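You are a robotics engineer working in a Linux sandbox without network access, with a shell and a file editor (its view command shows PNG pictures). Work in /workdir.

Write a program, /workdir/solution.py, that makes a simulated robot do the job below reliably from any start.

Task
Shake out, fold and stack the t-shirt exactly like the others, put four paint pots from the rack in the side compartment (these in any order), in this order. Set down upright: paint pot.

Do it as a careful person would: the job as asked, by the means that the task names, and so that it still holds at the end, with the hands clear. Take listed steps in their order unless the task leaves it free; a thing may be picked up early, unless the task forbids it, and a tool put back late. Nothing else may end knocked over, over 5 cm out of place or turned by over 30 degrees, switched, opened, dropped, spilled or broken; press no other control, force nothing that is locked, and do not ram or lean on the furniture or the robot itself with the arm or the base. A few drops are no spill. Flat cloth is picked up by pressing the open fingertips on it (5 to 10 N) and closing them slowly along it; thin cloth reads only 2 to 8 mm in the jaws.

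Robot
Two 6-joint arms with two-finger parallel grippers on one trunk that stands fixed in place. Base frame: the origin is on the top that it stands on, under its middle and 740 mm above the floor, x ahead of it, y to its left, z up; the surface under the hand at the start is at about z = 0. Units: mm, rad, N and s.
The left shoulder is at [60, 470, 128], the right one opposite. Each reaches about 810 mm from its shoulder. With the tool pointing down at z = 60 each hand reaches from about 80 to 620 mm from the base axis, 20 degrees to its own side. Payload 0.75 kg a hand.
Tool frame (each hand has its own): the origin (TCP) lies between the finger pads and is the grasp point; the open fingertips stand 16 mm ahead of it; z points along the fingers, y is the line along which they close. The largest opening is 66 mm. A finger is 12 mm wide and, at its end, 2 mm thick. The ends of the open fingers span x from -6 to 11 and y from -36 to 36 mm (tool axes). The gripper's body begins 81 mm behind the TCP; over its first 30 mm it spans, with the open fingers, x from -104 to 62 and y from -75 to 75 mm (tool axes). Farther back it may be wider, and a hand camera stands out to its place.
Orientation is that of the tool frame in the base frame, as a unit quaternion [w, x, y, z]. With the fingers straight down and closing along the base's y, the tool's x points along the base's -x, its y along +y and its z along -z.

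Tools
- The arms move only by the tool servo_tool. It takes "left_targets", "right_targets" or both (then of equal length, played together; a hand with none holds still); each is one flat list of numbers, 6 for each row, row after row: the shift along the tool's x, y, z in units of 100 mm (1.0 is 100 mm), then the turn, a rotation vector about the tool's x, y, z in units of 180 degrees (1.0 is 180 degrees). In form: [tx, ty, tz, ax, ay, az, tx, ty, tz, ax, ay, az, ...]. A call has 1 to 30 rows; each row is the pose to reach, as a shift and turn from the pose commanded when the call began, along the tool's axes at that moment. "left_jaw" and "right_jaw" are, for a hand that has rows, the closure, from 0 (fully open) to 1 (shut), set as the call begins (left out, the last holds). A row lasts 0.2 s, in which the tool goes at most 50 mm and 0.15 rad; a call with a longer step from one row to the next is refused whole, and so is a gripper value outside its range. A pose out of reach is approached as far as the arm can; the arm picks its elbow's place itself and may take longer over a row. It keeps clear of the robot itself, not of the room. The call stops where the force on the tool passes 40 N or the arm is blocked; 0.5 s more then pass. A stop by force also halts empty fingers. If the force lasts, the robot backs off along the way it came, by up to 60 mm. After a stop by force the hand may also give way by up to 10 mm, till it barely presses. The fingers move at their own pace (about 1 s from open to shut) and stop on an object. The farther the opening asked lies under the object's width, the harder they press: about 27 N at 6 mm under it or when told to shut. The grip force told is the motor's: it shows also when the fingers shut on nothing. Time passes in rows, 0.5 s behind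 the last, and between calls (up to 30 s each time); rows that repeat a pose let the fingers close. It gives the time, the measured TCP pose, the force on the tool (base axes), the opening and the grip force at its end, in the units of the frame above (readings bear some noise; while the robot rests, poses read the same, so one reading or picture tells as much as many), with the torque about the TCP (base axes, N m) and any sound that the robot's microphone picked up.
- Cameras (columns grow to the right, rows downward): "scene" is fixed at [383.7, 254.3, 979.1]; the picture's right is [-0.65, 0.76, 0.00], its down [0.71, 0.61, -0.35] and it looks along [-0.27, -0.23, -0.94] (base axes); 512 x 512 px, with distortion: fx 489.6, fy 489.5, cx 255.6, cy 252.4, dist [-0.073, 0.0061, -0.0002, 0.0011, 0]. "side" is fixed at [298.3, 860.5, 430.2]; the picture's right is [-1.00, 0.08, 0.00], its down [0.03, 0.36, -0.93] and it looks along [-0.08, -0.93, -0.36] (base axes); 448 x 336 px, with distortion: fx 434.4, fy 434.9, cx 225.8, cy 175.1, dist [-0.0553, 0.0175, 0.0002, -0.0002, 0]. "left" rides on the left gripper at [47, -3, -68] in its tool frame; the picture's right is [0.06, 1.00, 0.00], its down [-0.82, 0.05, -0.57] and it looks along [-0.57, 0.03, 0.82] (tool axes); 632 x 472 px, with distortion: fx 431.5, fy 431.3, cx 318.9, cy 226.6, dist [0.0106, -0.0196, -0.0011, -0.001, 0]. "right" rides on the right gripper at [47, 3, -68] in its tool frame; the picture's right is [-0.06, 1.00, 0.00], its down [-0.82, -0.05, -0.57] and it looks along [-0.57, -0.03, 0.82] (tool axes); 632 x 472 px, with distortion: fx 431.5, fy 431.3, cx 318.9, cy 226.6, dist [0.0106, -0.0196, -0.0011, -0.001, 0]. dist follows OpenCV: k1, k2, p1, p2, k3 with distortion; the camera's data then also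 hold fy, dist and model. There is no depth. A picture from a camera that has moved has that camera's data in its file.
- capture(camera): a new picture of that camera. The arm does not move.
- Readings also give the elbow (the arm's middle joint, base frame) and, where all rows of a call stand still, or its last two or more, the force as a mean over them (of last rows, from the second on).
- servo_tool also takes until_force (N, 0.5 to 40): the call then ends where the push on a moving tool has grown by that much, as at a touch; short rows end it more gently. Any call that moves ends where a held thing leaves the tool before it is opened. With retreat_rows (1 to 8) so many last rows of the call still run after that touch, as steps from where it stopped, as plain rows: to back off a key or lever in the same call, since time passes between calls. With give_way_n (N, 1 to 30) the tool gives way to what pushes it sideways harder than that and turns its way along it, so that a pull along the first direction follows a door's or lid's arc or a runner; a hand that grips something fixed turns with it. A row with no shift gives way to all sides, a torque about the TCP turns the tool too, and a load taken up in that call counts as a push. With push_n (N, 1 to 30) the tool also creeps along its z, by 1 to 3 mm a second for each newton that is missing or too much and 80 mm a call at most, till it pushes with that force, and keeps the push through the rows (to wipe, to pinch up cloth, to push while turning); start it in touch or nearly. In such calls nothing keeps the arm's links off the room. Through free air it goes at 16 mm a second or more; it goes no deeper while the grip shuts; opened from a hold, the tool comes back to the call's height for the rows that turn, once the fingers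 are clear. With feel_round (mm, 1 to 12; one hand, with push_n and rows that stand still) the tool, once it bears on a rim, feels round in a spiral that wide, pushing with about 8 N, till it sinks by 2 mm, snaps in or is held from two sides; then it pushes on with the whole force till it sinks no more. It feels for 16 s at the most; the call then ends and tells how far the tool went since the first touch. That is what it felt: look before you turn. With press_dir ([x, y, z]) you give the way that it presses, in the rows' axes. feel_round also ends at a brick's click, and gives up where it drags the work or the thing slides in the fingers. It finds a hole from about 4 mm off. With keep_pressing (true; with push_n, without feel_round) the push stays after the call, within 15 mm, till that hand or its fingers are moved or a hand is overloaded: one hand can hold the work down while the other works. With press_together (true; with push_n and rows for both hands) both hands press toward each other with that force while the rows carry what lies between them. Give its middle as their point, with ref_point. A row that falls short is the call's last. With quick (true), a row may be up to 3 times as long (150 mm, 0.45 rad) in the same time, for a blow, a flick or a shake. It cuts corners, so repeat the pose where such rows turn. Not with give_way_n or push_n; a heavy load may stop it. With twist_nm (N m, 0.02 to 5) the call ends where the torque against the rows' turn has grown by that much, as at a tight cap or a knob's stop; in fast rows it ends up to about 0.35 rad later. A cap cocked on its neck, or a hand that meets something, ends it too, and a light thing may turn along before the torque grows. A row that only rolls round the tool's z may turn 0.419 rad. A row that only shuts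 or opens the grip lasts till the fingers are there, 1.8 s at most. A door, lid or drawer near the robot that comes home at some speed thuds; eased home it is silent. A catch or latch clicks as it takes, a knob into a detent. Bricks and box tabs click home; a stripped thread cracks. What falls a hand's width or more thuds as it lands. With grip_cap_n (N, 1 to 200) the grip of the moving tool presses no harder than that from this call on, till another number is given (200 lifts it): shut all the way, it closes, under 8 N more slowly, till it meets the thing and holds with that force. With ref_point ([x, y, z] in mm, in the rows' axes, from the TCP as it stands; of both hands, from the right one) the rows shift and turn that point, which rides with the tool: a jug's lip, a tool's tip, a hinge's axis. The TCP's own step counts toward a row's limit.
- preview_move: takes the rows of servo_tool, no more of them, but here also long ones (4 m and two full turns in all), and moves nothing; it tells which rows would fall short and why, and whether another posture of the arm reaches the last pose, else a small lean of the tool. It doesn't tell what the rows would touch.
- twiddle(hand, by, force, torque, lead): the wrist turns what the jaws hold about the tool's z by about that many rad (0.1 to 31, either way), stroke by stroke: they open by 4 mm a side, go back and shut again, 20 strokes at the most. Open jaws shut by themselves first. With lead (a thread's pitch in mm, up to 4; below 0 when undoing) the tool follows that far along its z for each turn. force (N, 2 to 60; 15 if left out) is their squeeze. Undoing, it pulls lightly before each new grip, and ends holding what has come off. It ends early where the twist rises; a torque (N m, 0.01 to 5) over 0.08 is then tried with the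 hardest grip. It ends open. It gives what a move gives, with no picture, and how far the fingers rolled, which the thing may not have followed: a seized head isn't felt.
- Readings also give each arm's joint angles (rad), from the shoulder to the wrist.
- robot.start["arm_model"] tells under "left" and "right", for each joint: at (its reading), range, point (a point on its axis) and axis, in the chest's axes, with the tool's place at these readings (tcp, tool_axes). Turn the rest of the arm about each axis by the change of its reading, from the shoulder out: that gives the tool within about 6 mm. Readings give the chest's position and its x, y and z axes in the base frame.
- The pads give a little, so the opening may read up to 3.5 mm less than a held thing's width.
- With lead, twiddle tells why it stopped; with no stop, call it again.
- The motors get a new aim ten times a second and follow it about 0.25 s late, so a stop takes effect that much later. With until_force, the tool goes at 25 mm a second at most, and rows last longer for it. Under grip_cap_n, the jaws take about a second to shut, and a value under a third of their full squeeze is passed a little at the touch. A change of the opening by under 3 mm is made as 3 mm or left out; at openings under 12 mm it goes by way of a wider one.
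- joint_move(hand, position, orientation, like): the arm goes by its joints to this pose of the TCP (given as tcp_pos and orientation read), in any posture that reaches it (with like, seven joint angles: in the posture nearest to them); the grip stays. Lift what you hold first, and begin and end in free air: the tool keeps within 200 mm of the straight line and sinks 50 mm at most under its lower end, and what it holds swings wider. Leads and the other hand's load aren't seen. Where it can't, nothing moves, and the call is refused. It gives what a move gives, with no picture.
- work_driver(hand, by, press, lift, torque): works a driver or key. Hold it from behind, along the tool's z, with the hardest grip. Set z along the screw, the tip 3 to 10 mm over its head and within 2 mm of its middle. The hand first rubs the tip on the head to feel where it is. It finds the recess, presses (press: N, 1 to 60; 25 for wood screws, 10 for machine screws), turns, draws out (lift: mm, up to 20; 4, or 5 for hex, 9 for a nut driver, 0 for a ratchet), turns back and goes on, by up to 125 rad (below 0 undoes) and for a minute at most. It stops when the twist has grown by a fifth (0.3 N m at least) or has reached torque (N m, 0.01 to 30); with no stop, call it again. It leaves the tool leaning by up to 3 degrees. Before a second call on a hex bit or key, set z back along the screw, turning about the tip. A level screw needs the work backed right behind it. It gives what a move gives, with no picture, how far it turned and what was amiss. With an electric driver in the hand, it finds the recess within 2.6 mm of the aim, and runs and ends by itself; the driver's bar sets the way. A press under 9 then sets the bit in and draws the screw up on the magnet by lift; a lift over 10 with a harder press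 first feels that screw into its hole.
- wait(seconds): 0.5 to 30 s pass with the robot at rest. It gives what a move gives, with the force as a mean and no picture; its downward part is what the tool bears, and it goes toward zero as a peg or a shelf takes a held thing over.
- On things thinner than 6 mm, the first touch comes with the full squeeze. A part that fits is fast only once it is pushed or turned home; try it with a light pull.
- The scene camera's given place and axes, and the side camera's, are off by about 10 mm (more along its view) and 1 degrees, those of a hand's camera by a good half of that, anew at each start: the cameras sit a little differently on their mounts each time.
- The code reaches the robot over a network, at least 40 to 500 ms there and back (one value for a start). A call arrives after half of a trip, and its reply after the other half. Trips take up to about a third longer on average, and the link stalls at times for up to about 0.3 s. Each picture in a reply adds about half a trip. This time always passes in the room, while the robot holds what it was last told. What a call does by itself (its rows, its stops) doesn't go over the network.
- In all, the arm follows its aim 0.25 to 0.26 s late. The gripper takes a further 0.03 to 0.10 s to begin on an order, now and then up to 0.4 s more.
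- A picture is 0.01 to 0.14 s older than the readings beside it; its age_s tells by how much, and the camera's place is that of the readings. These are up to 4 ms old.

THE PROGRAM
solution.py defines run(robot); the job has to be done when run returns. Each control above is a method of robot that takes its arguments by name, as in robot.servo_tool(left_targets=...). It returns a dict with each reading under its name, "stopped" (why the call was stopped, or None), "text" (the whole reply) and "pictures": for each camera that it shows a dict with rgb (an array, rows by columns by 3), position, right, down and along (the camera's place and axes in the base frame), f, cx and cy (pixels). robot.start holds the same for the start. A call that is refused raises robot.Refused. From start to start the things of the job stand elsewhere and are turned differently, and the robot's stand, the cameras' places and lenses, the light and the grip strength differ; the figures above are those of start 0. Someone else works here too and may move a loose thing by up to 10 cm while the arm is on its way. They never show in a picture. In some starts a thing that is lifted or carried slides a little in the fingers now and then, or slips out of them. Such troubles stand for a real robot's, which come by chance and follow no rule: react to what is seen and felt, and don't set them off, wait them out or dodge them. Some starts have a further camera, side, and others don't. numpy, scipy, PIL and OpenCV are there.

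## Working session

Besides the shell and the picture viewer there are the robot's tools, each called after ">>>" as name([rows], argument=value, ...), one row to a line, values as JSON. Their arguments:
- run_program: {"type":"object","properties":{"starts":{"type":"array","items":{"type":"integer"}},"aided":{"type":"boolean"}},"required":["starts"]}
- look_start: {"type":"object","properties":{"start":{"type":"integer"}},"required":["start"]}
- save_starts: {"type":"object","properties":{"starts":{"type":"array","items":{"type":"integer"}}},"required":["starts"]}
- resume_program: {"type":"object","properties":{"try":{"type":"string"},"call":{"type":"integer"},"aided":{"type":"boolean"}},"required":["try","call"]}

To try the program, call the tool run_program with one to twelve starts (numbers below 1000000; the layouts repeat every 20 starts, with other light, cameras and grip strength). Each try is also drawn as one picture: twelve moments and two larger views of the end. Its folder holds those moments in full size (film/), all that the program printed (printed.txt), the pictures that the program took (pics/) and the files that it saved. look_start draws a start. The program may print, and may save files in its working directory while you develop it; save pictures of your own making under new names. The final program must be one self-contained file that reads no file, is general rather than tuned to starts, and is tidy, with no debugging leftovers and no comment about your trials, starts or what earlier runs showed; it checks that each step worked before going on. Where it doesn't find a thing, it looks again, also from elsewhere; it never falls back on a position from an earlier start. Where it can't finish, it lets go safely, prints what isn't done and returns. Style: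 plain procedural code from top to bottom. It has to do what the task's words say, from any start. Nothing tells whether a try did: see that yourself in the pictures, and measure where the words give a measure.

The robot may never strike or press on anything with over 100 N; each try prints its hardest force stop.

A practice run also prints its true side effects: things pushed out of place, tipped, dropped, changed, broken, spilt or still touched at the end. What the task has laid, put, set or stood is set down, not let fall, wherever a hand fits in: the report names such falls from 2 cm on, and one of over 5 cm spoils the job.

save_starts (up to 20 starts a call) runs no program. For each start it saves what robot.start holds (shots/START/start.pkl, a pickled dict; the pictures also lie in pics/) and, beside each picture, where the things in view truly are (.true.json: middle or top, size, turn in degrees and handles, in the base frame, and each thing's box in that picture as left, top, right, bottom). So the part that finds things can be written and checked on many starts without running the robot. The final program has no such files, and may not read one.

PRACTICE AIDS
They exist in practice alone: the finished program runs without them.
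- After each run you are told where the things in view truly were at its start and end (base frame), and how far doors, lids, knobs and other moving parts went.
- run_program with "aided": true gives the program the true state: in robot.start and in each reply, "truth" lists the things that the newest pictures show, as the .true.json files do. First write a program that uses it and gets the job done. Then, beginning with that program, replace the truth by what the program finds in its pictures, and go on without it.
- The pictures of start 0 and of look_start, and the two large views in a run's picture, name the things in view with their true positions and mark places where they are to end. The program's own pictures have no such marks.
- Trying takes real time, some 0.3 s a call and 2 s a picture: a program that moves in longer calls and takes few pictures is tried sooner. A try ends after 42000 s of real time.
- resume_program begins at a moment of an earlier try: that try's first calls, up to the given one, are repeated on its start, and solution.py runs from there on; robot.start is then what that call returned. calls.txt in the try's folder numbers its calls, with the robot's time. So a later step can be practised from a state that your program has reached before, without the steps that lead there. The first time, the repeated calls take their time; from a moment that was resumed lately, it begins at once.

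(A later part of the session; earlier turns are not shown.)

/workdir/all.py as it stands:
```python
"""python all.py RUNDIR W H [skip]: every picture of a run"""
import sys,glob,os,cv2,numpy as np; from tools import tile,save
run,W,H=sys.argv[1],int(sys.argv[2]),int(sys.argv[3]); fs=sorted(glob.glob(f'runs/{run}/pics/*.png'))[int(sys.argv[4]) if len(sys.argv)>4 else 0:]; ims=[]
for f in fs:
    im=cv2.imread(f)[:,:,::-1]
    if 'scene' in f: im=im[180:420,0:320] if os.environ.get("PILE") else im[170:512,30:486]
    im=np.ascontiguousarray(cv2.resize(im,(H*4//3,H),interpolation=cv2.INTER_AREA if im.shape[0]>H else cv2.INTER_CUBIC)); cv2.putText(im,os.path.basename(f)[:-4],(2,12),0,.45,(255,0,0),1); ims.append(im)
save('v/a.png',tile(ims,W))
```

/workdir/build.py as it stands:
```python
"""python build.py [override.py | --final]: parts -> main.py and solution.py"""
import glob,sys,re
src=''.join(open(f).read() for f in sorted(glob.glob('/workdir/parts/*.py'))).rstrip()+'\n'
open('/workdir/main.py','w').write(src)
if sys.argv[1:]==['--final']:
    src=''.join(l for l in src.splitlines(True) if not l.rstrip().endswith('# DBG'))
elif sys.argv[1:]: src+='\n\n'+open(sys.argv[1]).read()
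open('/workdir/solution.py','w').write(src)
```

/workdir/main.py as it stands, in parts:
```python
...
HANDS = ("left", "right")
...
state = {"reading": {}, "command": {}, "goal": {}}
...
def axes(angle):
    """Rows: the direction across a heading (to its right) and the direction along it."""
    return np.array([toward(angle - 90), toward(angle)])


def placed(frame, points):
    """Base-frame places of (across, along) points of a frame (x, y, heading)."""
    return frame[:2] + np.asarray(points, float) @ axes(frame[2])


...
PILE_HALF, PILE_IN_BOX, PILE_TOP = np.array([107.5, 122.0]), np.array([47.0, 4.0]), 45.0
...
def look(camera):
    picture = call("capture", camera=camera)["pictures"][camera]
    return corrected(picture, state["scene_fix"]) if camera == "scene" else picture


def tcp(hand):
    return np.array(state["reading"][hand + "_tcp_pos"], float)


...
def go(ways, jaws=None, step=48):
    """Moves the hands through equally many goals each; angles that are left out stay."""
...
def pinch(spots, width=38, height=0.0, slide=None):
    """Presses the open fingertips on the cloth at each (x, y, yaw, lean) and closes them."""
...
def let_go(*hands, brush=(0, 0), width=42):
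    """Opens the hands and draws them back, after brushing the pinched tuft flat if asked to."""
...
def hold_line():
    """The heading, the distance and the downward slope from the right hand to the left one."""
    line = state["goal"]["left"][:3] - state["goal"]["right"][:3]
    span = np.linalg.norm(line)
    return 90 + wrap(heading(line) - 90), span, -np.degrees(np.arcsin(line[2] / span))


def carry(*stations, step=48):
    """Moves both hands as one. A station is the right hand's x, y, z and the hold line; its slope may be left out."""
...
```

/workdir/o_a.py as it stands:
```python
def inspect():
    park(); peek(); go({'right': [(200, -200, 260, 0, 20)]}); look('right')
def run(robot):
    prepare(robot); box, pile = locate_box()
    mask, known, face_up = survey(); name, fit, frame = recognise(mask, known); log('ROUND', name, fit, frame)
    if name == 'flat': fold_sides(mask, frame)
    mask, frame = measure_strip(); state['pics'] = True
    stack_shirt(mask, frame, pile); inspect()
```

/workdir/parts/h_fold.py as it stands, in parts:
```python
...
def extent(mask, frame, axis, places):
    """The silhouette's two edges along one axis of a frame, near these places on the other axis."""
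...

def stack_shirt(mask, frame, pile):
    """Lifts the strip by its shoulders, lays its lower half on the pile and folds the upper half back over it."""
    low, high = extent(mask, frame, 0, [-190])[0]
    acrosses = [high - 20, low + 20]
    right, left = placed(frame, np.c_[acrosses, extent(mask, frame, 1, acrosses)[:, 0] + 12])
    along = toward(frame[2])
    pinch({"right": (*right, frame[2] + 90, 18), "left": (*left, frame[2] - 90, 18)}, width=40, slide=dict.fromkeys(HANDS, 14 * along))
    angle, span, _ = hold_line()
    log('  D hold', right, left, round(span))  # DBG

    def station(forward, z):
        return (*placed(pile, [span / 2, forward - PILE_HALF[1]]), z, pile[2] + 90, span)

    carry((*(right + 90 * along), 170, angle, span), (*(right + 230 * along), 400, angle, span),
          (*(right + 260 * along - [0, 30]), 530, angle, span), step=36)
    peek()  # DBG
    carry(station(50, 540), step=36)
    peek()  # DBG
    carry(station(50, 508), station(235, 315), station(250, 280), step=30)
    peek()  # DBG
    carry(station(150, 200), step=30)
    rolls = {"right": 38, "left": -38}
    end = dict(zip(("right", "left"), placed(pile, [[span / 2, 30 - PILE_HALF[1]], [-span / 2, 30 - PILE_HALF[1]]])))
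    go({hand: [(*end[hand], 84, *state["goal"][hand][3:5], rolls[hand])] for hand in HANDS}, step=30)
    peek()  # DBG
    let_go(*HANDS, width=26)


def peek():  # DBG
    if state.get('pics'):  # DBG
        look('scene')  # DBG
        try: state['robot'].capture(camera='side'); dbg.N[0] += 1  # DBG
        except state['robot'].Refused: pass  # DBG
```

View /workdir/v/a.png

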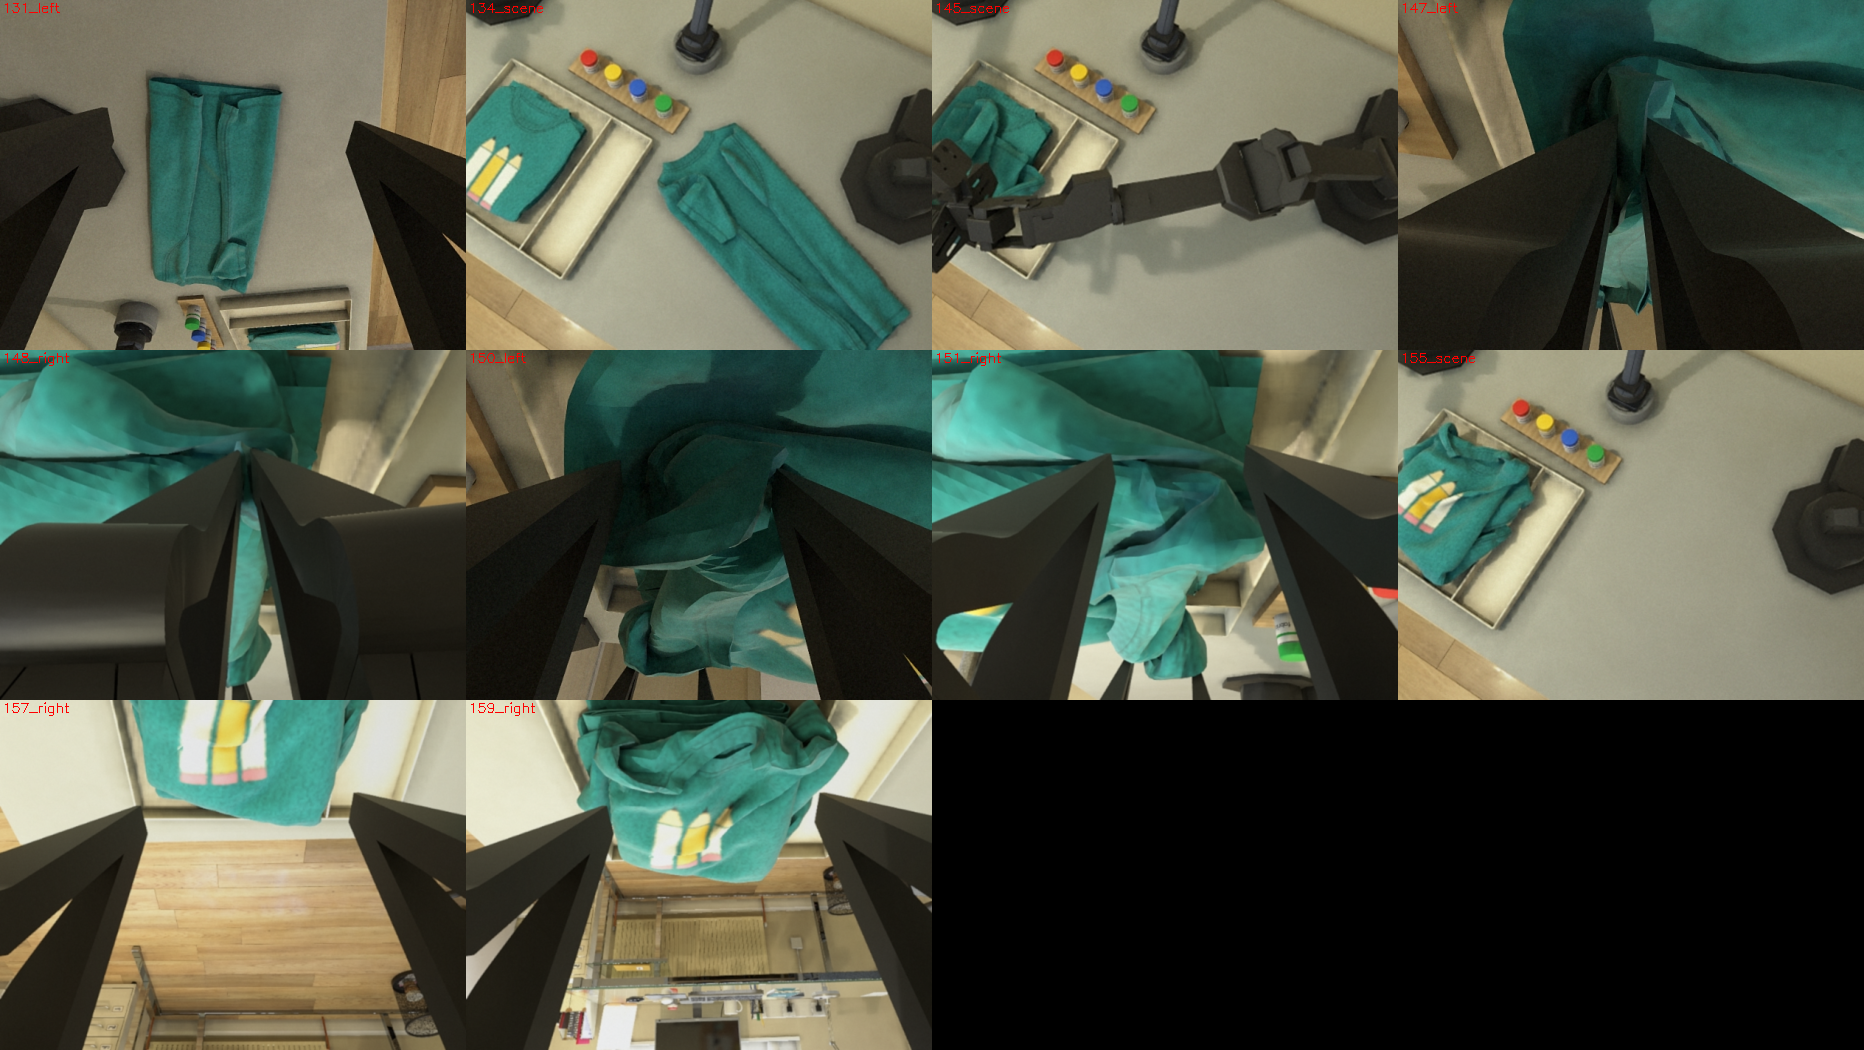

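```bash
cd /workdir && cut -c1-180 runs/018_start6/log.txt | head -50; python all.py 018_start6 4 350 0; ls *.py
```

```text
#1[288s] joint t=136.2  | l [400 660 342] e=[0 0 2] F=[-9 -5 -9] w=65.9 | r [ 279 -429  278] e=[0 0 0] F=[-4  0 -5] w=65.9
#2[1s] joint t=137.2  | l [400 660 342] e=[0 0 2] F=[-8 -5 -8] w=65.9 | r [ 279 -430  278] e=[-1  0 -2] F=[-1  2 -3] w=65.9
#3 cap scene TRUE [[508, 150, 2], [475, 281, 2], [109, 197, 1], [127, 199, 7]] [24, 171, 2] 0.61 30.0
BOX [ 360.8 -152.6   -0.9] pile [ 366.  -199.7    1.8] wall 18.36
#4 cap scene TRUE [[508, 150, 2], [475, 281, 2], [109, 197, 1], [127, 199, 7]] [24, 171, 2] 0.61 30.0
#5 cap left TRUE [[508, 150, 2], [475, 281, 2], [109, 197, 1], [127, 199, 7]] [24, 171, 2] 0.61 30.0
  strip [255.6 203.5   5.6] True length 493.32 [-121.7  119.7 -118.6  116.8 -116.9  116.4 -117.3  116.1 -114.7  115.2] [-233.4  233.6 -243.9  235.1 -232.8  239.6 -240.4  243.8 -236
#6[3s] servo t=143.8  | l [251 304  51] e=[-1  0  5] F=[1 0 4] w=38.1 | r [273 102  57] e=[ 1 -3 11] F=[0 1 3] w=37.8
#7 cap scene TRUE [[508, 150, 2], [475, 281, 2], [109, 197, 1], [127, 199, 7]] [24, 171, 2] 0.61 30.0
   changed 0.0
#8[6s] servo t=145.5  | l [252 303  22] e=[-1  0  4] F=[ 0 -1  5] w=38.1 | r [273 104  26] e=[ 3 -3 18] F=[-1 -1  7] w=37.8
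   press ('right', [1.8, -0.3, 2.1], 4.1) ('left', [0.1, -0.2, -1.8], 1.5)
#9[16s] servo t=146.5  | l [252 303  21] e=[ 0 -1  4] F=[0 0 8] w=37.8 | r [273 104  26] e=[ 3 -3 17] F=[ 0 -4  6] w=37.8
   press ('right', [1.7, -0.3, 1.9], 2.9) ('left', [0.6, -0.8, -2.9], 4.6)
#10[14s] servo t=147.5  | l [252 303  21] e=[ 0 -1  4] F=[-1  0  9] w=37.8 | r [273 105  25] e=[ 3 -2 22] F=[-2 -8  9] w=37.8
   press ('right', [1.9, 0.9, 1.7], 6.6) ('left', [0.6, -0.8, -2.9], 5.5)
#11[68s] servo t=153.2  | l [253 303  20] e=[0 0 4] F=[1 0 5] w=2.6 | r [267 108  24] e=[-3  1 22] F=[-3 -6  8] w=2.2
#12[24s] servo t=156.5  | l [252 308 340] e=[-1  0 -5] F=[-4  1 -6] w=2.6 | r [271 116 335] e=[  0   9 -10] F=[ 4 10  2] w=2.2
#13 cap scene TRUE [[336, 120, 80], [286, 356, 105], [263, 296, 124], [269, 151, 128]] [243, 200, 74] 0.16 341.0
#15[27s] servo t=160.8  | l [255 -97 352] e=[1 0 7] F=[-4 11 -6] w=2.6 | r [ 254 -297  345] e=[4 2 0] F=[4 4 4] w=2.2
#16 cap scene TRUE [[308, -313, 74], [315, -81, 119], [279, -86, 131], [264, -269, 128]] [230, -195, 78] 0.16 350.0
#18[21s] servo t=163.8  | l [368 -98 201] e=[-1  1  8] F=[-8 14 -5] w=2.6 | r [ 363 -300  197] e=[-3  1  4] F=[-1  0  2] w=2.2
#19 cap scene TRUE [[321, -306, 29], [313, -79, 35], [294, -88, 42], [267, -268, 51]] [230, -196, 9] 0.26 197.0
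#21[27s] servo t=166.9  | l [ 478 -102   90] e=[-4 -1  5] F=[-12  13   0] w=2.6 | r [ 471 -302   90] e=[-7  0  5] F=[-10   0   0] w=2.2
#22 cap scene TRUE [[320, -303, 27], [314, -79, 33], [301, -85, 40], [283, -272, 59]] [235, -206, 48] 0.37 90.0
#24[18s] servo t=169.0  | l [ 478 -102   91] e=[-3 -1  6] F=[-9  9  0] w=42.2 | r [ 472 -303   90] e=[-6 -1  4] F=[-8 -1  0] w=42.2
#25[11s] servo t=170.7  | l [474 -80 207] e=[  1  -2 -13] F=[-1 -1 -4] w=42.2 | r [ 478 -312  221] e=[ 0  2 -7] F=[-1  0 -4] w=42.2
#26[2s] servo t=174.8  | l [401 659 342] e=[ 1 -1  2] F=[-9 -6 -9] w=65.9 | r [ 282 -428  278] e=[ 2  2 -2] F=[6 1 3] w=65.9
#27 cap scene TRUE [[321, -303, 27], [314, -79, 34], [301, -85, 40], [282, -272, 59]] [235, -206, 47] 0.38 77.0
#29[2s] servo t=177.5  | l [401 659 342] e=[ 1 -1  2] F=[-5 -5 -5] w=65.9 | r [ 299 -191  330] e=[-1 -1  0] F=[-6 -8 -8] w=65.9
#30 cap right TRUE [[321, -303, 27], [314, -79, 34], [301, -85, 40], [282, -272, 59]] [235, -206, 47] 0.38 77.0
#31[1s] servo t=179.5  | l [401 659 342] e=[ 1 -1  2] F=[-6 -3 -4] w=65.9 | r [ 149 -198  229] e=[-1  2 -1] F=[0 8 4] w=65.9
#32 cap right TRUE [[321, -303, 27], [314, -79, 34], [301, -85, 40], [282, -272, 59]] [235, -206, 47] 0.38 77.0
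all.py
build.py
data.py
dbg.py
dry.py
lib.py
lib0.py
lib1.py
main.py
mk.py
o_a.py
o_dry.py
o_pots.py
o_prev.py
old_h_fold.py
ov.py
show.py
sol007.py
solution.py
t1.py
t10.py
t11.py
t12.py
t13.py
t14.py
t2.py
t3.py
t4.py
t5.py
t6.py
t7.py
t8.py
t9.py
t_arm.py
t_cal.py
tools.py
vis.py
zoom.py
```

View /workdir/v/a.png

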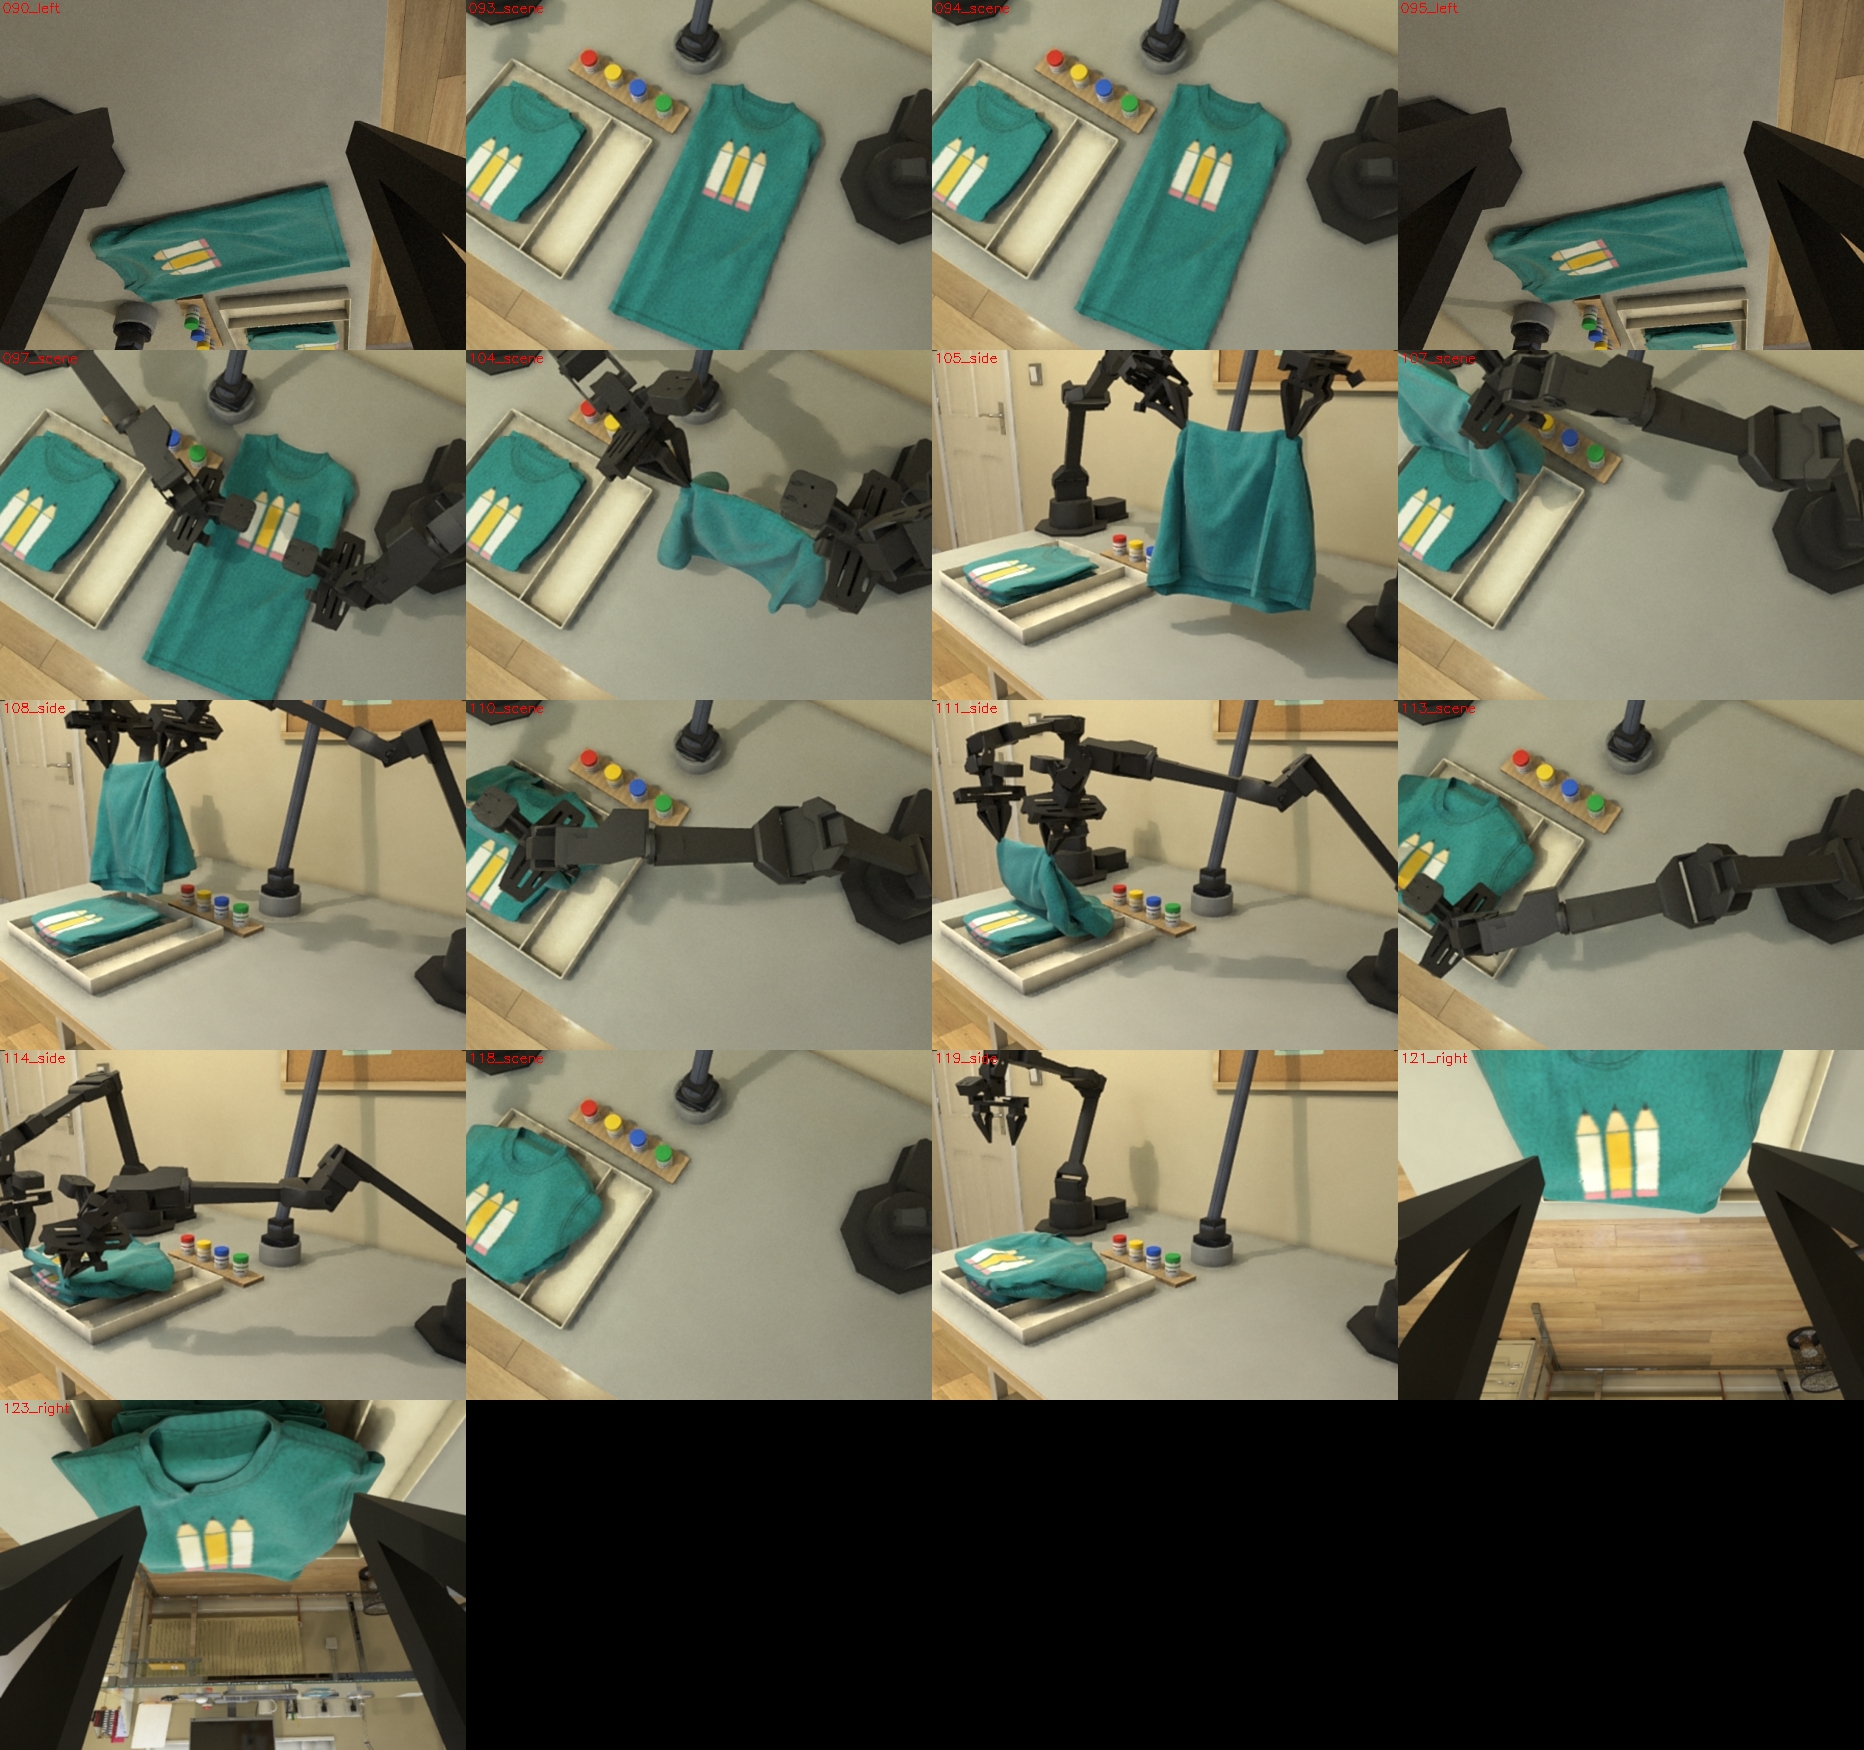

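```bash
cd /workdir && cp parts/h_fold.py old_h_fold_D.py && python - <<'EOF'
s=open('parts/h_fold.py').read()
i=s.index('def stack_shirt'); j=s.index('def peek')
s=s[:i]+'''def stack_shirt(mask, frame, pile):
    """Lifts the strip by the middle of both side folds, so that it hangs in half, and draws it on to the pile."""
    middle = extent(mask, frame, 1, [-55, 55])[:, 0].min() + 248
    low, high = extent(mask, frame, 0, [middle])[0]
    right, left = placed(frame, [[high - 11, middle], [low + 11, middle]])
    across = axes(frame[2])[0]
    pinch({"right": (*right, frame[2], 0), "left": (*left, frame[2], 0)}, width=50, slide={"right": -22 * across, "left": 22 * across})
    closeup()  # DBG
    angle, span, _ = hold_line()
    log('  F hold', right, left, round(span), round(np.linalg.norm(tcp('left') - tcp('right'))))  # DBG
    centre, span = (right + left) / 2, span + 30
    go({hand: [(*(centre + side * across * span / 2), 110, frame[2], 0, -55 * side)] for hand, side in (("right", 1), ("left", -1))}, step=25)
    closeup()  # DBG

    def station(forward, z):
        return (*placed(pile, [span / 2, forward - PILE_HALF[1]]), z, pile[2] + 90, span)

    carry((*state["goal"]["right"][:2], 350, angle, span), step=36)
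    peek()  # DBG
    carry(station(-10, 350), step=36)
    peek()  # DBG
    carry(station(-10, 325), station(15, 295), station(115, 190), step=30)
    peek()  # DBG
    carry(station(205, 95), station(238, 80), step=30)
    peek()  # DBG
    let_go(*HANDS, width=30)


def closeup():  # DBG
    if state.get('pics'):  # DBG
        look('left'); look('right')  # DBG


'''+s[j:]
open('parts/h_fold.py','w').write(s)
EOF
cat dry.py | head -40; python build.py o_a.py && python dry.py 019_start6 082 0 2>&1 | tail -30
```

```text
"""kinematic dry run: python dry.py RUN CAPINDEX  (fixed truth/pictures from that capture)"""
import sys,os,json,pickle,shutil,numpy as np
from scipy.spatial.transform import Rotation as Rot
sys.path.insert(0,'/workdir'); import tools
run,call=sys.argv[1],sys.argv[2]; s=int(run.split('start')[1].split('_')[0])
def arr(c):
    for k in('position','right','down','along'): c[k]=np.array(c[k])
    return c
class R:
    class Refused(Exception): pass
    def __init__(m):
        m.st=pickle.load(open(f'/workdir/shots/{s}/start.pkl','rb')); m.start=dict(m.st); m.pose={}; m.t=1.
        for h in('left','right'):
            q=m.st[h+'_orientation']; m.pose[h]=(np.array(m.st[h+'_tcp_pos']),Rot.from_quat([*q[1:],q[0]]).as_matrix())
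        import glob; fs=sorted(glob.glob(f'/workdir/runs/{run}/pics/*.png'))[4:]
        k=[i for i,f in enumerate(fs) if os.path.basename(f).startswith(call)][0]
        m.truth=[]
        m.pics={c:arr(tools.load([f for f in fs[k:]+fs if f.endswith(c+'.png')][0][:-4])) for c in('scene','left')}
        m.start['truth']=m.truth; m.start['clock']=1.; m.w={'left':66,'right':66}
    def reply(m):
        r={k:v for k,v in m.st.items() if k not in('pictures','arm_model')}; r.update(clock=m.t,stopped=None,text='',truth=m.truth,pictures={})
        for h,(p,M) in m.pose.items():
            r[h+'_tcp_pos']=list(np.r_[p[:2],max(p[2]-10,18)]); r[h+'_orientation']=list(np.roll(Rot.from_matrix(M).as_quat(),1)); r[h+'_contact_force']=[0,0,max(0,28-p[2])*1.5]; r[h+'_gripper_width']=max(3.5,m.w[h])
        return r
    def servo_tool(m,**a):
        for h in m.pose:
            if h+'_targets' in a:
                rows=np.reshape(a[h+'_targets'],(-1,6)); assert len(rows)<=30; k=3 if a.get('quick') else 1
                P=np.vstack([[0,0,0],rows[:,:3]*100]); Q=Rot.from_rotvec(np.vstack([[0,0,0],rows[:,3:]*np.pi]))
                assert np.linalg.norm(np.diff(P,axis=0),axis=1).max()<=50*k and (Q[:-1].inv()*Q[1:]).magnitude().max()<=.15*k
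                p,M=m.pose[h]; m.pose[h]=(p+M@P[-1],M@Q[-1].as_matrix())
                if h+'_jaw' in a: m.w[h]=66*(1-a[h+'_jaw'])
        m.t+=.2*len(rows)+.8; return m.reply()
    def joint_move(m,hand,position,orientation,like=None):
        m.pose[hand]=(np.array(position),Rot.from_quat(np.roll(orientation,-1)).as_matrix()); m.t+=3; return m.reply()
    def wait(m,seconds): m.t+=seconds; return m.reply()
    def capture(m,camera): r=m.reply(); r['pictures']={camera:m.pics.get(camera,m.pics['left'])}; return r
d=f'/tmp/{sys.argv[3] if len(sys.argv)>3 else 0}_start{s}'; shutil.rmtree(d,ignore_errors=True); os.makedirs(d); os.chdir(d)
r=R(); r.start['clock']=0; import solution; solution.run(r); print('robot time',r.t); print(''.join(l for l in open('log.txt') if not l.startswith('#') and 'press' not in l)[-3000:])
robot time 38.4
BOX [ 360.8 -152.6   -0.9] pile [ 366.  -199.7    1.8] wall 18.38
   fits {'flat': 0.55, 'by the sleeves': 0.58, 'by sleeve +1': 0.68, 'by sleeve -1': 0.68}
ROUND None 0.68 [155.8 302.9 316.5]
  strip [285.3 199.5   6.1] True length 492.62 [-119.1  110.2 -110.3  107.9  -99.6  106.5 -104.6  105.3 -112.4  105.3] [-218.4  232.6 -241.3  239.8 -232.9  240.4 -238.9  246.3 -234.9  244. ]
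   changed 0.0
  F hold [302.2 105.1] [282.6 287.4] 144 143
```

>>> resume_program(try="019_start6", call=63, aided=true)

```text
start 6: the program ran to its end; ended at 180 s after 37 calls; force stops 0; side effects: none; picture: runs/020_start6/film.png
truly, at the start (base frame, mm): teal t-shirt middle [318.0, 334.0, 30.0], its own corners (two of the hem, then the upper outer ends) [[272.0, 268.0, 2.0], [341.0, 314.0, 5.0], [394.0, 293.0, 1.0], [216.0, 312.0, 1.0]], the middle of its top edge [374.0, 418.0, 9.0], 17% lying open; paint pot middle [138.0, -172.0, 30.0], turned 87.0 degrees; side compartment top [362.0, -26.0, 4.0], turned 89.0 degrees; paint pot middle [148.0, 8.0, 30.0], turned 87.0 degrees; paint pot middle [145.0, -52.0, 30.0], turned 87.0 degrees; paint pot middle [141.0, -112.0, 30.0], turned 87.0 degrees; gift box middle [360.0, -152.0, 15.0], turned 89.0 degrees; folded t-shirt middle [362.0, -199.0, 35.0], turned 89.0 degrees; folded t-shirt middle [357.0, -199.0, 14.0], turned 88.0 degrees; rack middle [143.0, -82.0, 5.0], turned 87.0 degrees
truly, at the end (base frame, mm): teal t-shirt middle [378.0, -203.0, 61.0], its own corners (two of the hem, then the upper outer ends) [[290.0, -300.0, 56.0], [346.0, -83.0, 40.0], [315.0, -133.0, 48.0], [311.0, -257.0, 47.0]], the middle of its top edge [235.0, -228.0, 39.0], 35% lying open; paint pot middle [138.0, -172.0, 30.0], turned 87.0 degrees; side compartment top [362.0, -26.0, 4.0], turned 89.0 degrees; paint pot middle [148.0, 8.0, 30.0], turned 87.0 degrees; paint pot middle [145.0, -52.0, 30.0], turned 87.0 degrees; paint pot middle [141.0, -112.0, 30.0], turned 87.0 degrees; folded t-shirt middle [363.0, -199.0, 35.0], turned 89.0 degrees; rack middle [143.0, -82.0,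 5.0], turned 87.0 degrees; folded t-shirt middle [357.0, -199.0, 14.0], turned 88.0 degrees; gift box middle [360.0, -152.0, 15.0], turned 89.0 degrees
```

```bash
cd /workdir && cut -c1-180 runs/020_start6/log.txt | tail -n +8 | head -50; PILE=1 python all.py 020_start6 4 330 7
```

```text
ROUND None 0.68 [156.4 303.1 316.5]
#6 cap scene TRUE [[536, 175, 2], [493, 285, 2], [149, 203, 1], [142, 225, 11]] [55, 165, 2] 0.56 33.0
#7 cap left TRUE [[536, 175, 2], [493, 285, 2], [149, 203, 1], [142, 225, 11]] [55, 165, 2] 0.56 33.0
  strip [285.3 199.6   6.2] True length 492.57 [-119.1  110.1 -110.3  107.9  -99.5  106.5 -104.4  105.4 -112.3  105.5] [-218.3  232.7 -243.2  239.8 -232.9  240.6 -241.1  246.3 -234
#8[3s] servo t=147.2  | l [282 289  46] e=[-1  1  4] F=[2 0 4] w=49.9 | r [300  98  57] e=[-1 -4 15] F=[0 2 3] w=49.9
#9 cap scene TRUE [[536, 175, 2], [493, 285, 2], [149, 203, 1], [142, 225, 11]] [55, 165, 2] 0.56 33.0
   changed 0.0
#10[7s] servo t=149.1  | l [284 288  18] e=[0 1 4] F=[0 1 7] w=49.6 | r [300 100  24] e=[-3 -6 24] F=[ 2  5 16] w=51.2
   press ('right', [-1.4, -1.9, 4.5], 13.0) ('left', [0.4, -0.1, -0.6], 3.6)
#11[6s] servo t=150.0  | l [284 287  18] e=[0 1 6] F=[ 0  0 12] w=49.6 | r [300 100  24] e=[-3 -6 24] F=[ 1  5 16] w=50.9
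   press ('right', [-1.3, -1.7, 4.4], 12.7) ('left', [0.9, -0.6, -1.1], 8.0)
#12[16s] servo t=152.1  | l [287 270  17] e=[1 5 5] F=[-5  7 11] w=3.2 | r [304 125  21] e=[ 3 -3 21] F=[ 0 -3  7] w=4.2
#13[8s] servo t=153.0  | l [287 270  17] e=[1 5 5] F=[-4  6 10] w=3.2 | r [304 125  21] e=[ 3 -3 21] F=[ 0 -4  7] w=4.2
#14 cap left TRUE [[533, 173, 1], [491, 285, 2], [149, 202, 1], [144, 225, 10]] [60, 162, 2] 0.52 30.0
#15 cap right TRUE [[533, 173, 1], [491, 285, 2], [149, 202, 1], [144, 225, 10]] [60, 162, 2] 0.52 30.0
  F hold [300.4 104.9] [280.6 287.4] 138 146
#16[19s] servo t=156.0  | l [281 281 110] e=[-1  1  0] F=[ 6 -1 -1] w=3.2 | r [296 113 106] e=[-3  0 -4] F=[ 8 14 -2] w=3.8
#17 cap left TRUE [[491, 163, 2], [448, 272, 2], [171, 196, 1], [172, 220, 8]] [83, 160, 2] 0.46 120.0
#18 cap right TRUE [[491, 163, 2], [448, 272, 2], [171, 196, 1], [172, 220, 8]] [83, 160, 2] 0.46 120.0
#19[16s] servo t=159.0  | l [283 280 345] e=[ 1  1 -5] F=[-4  0 -5] w=3.2 | r [300 117 346] e=[ 1  4 -4] F=[-4 -6 -6] w=3.8
#20 cap scene TRUE [[327, 126, 115], [286, 277, 152], [275, 240, 181], [279, 166, 152]] [234, 159, 116] 0.16 350.0
#22[18s] servo t=162.9  | l [ 237 -112  357] e=[3 2 7] F=[-6 14 -9] w=3.2 | r [ 233 -280  349] e=[ 2  2 -1] F=[3 2 3] w=3.8
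#23 cap scene TRUE [[257, -273, 111], [256, -101, 157], [230, -126, 185], [219, -235, 152]] [177, -219, 120] 0.18 357.0
#25[14s] servo t=166.0  | l [ 356 -114  196] e=[-2  2  6] F=[-9 11 -2] w=3.2 | r [ 349 -284  191] e=[-7  0  1] F=[-7  0 -1] w=3.8
#26 cap scene TRUE [[284, -298, 48], [323, -99, 47], [303, -133, 46], [290, -255, 46]] [233, -219, 11] 0.23 201.0
#28[20s] servo t=168.8  | l [ 479 -114   82] e=[-2  3  2] F=[-14  13   0] w=3.2 | r [ 473 -284   85] e=[-5  1  5] F=[-9  0  1] w=3.8
#29 cap scene TRUE [[290, -299, 59], [347, -84, 40], [316, -133, 48], [312, -258, 47]] [235, -228, 40] 0.34 94.0
#31[20s] servo t=170.9  | l [ 481 -115   83] e=[0 2 3] F=[-2  3  1] w=30.1 | r [ 475 -284   85] e=[-4  1  5] F=[-8  1  1] w=29.8
#32[14s] servo t=172.5  | l [479 -89 196] e=[ -1  -3 -11] F=[ 6 -6 -1] w=30.1 | r [ 476 -313  205] e=[-2  1 -5] F=[ 0  0 -6] w=29.8
#33[3s] servo t=176.7  | l [399 660 340] e=[-1  0  0] F=[-9 -5 -9] w=65.9 | r [ 282 -430  280] e=[2 0 0] F=[5 0 4] w=65.9
#34 cap scene TRUE [[290, -300, 56], [346, -83, 40], [315, -133, 48], [311, -257, 47]] [235, -228, 39] 0.35 95.0
#36[2s] servo t=179.5  | l [400 660 340] e=[0 0 0] F=[-7 -5 -8] w=65.9 | r [ 199 -204  258] e=[-1 -4 -2] F=[ 0 -7 -5] w=65.9
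#37 cap right TRUE [[290, -300, 56], [346, -83, 40], [315, -133, 48], [311, -257, 47]] [235, -228, 39] 0.35 95.0
```

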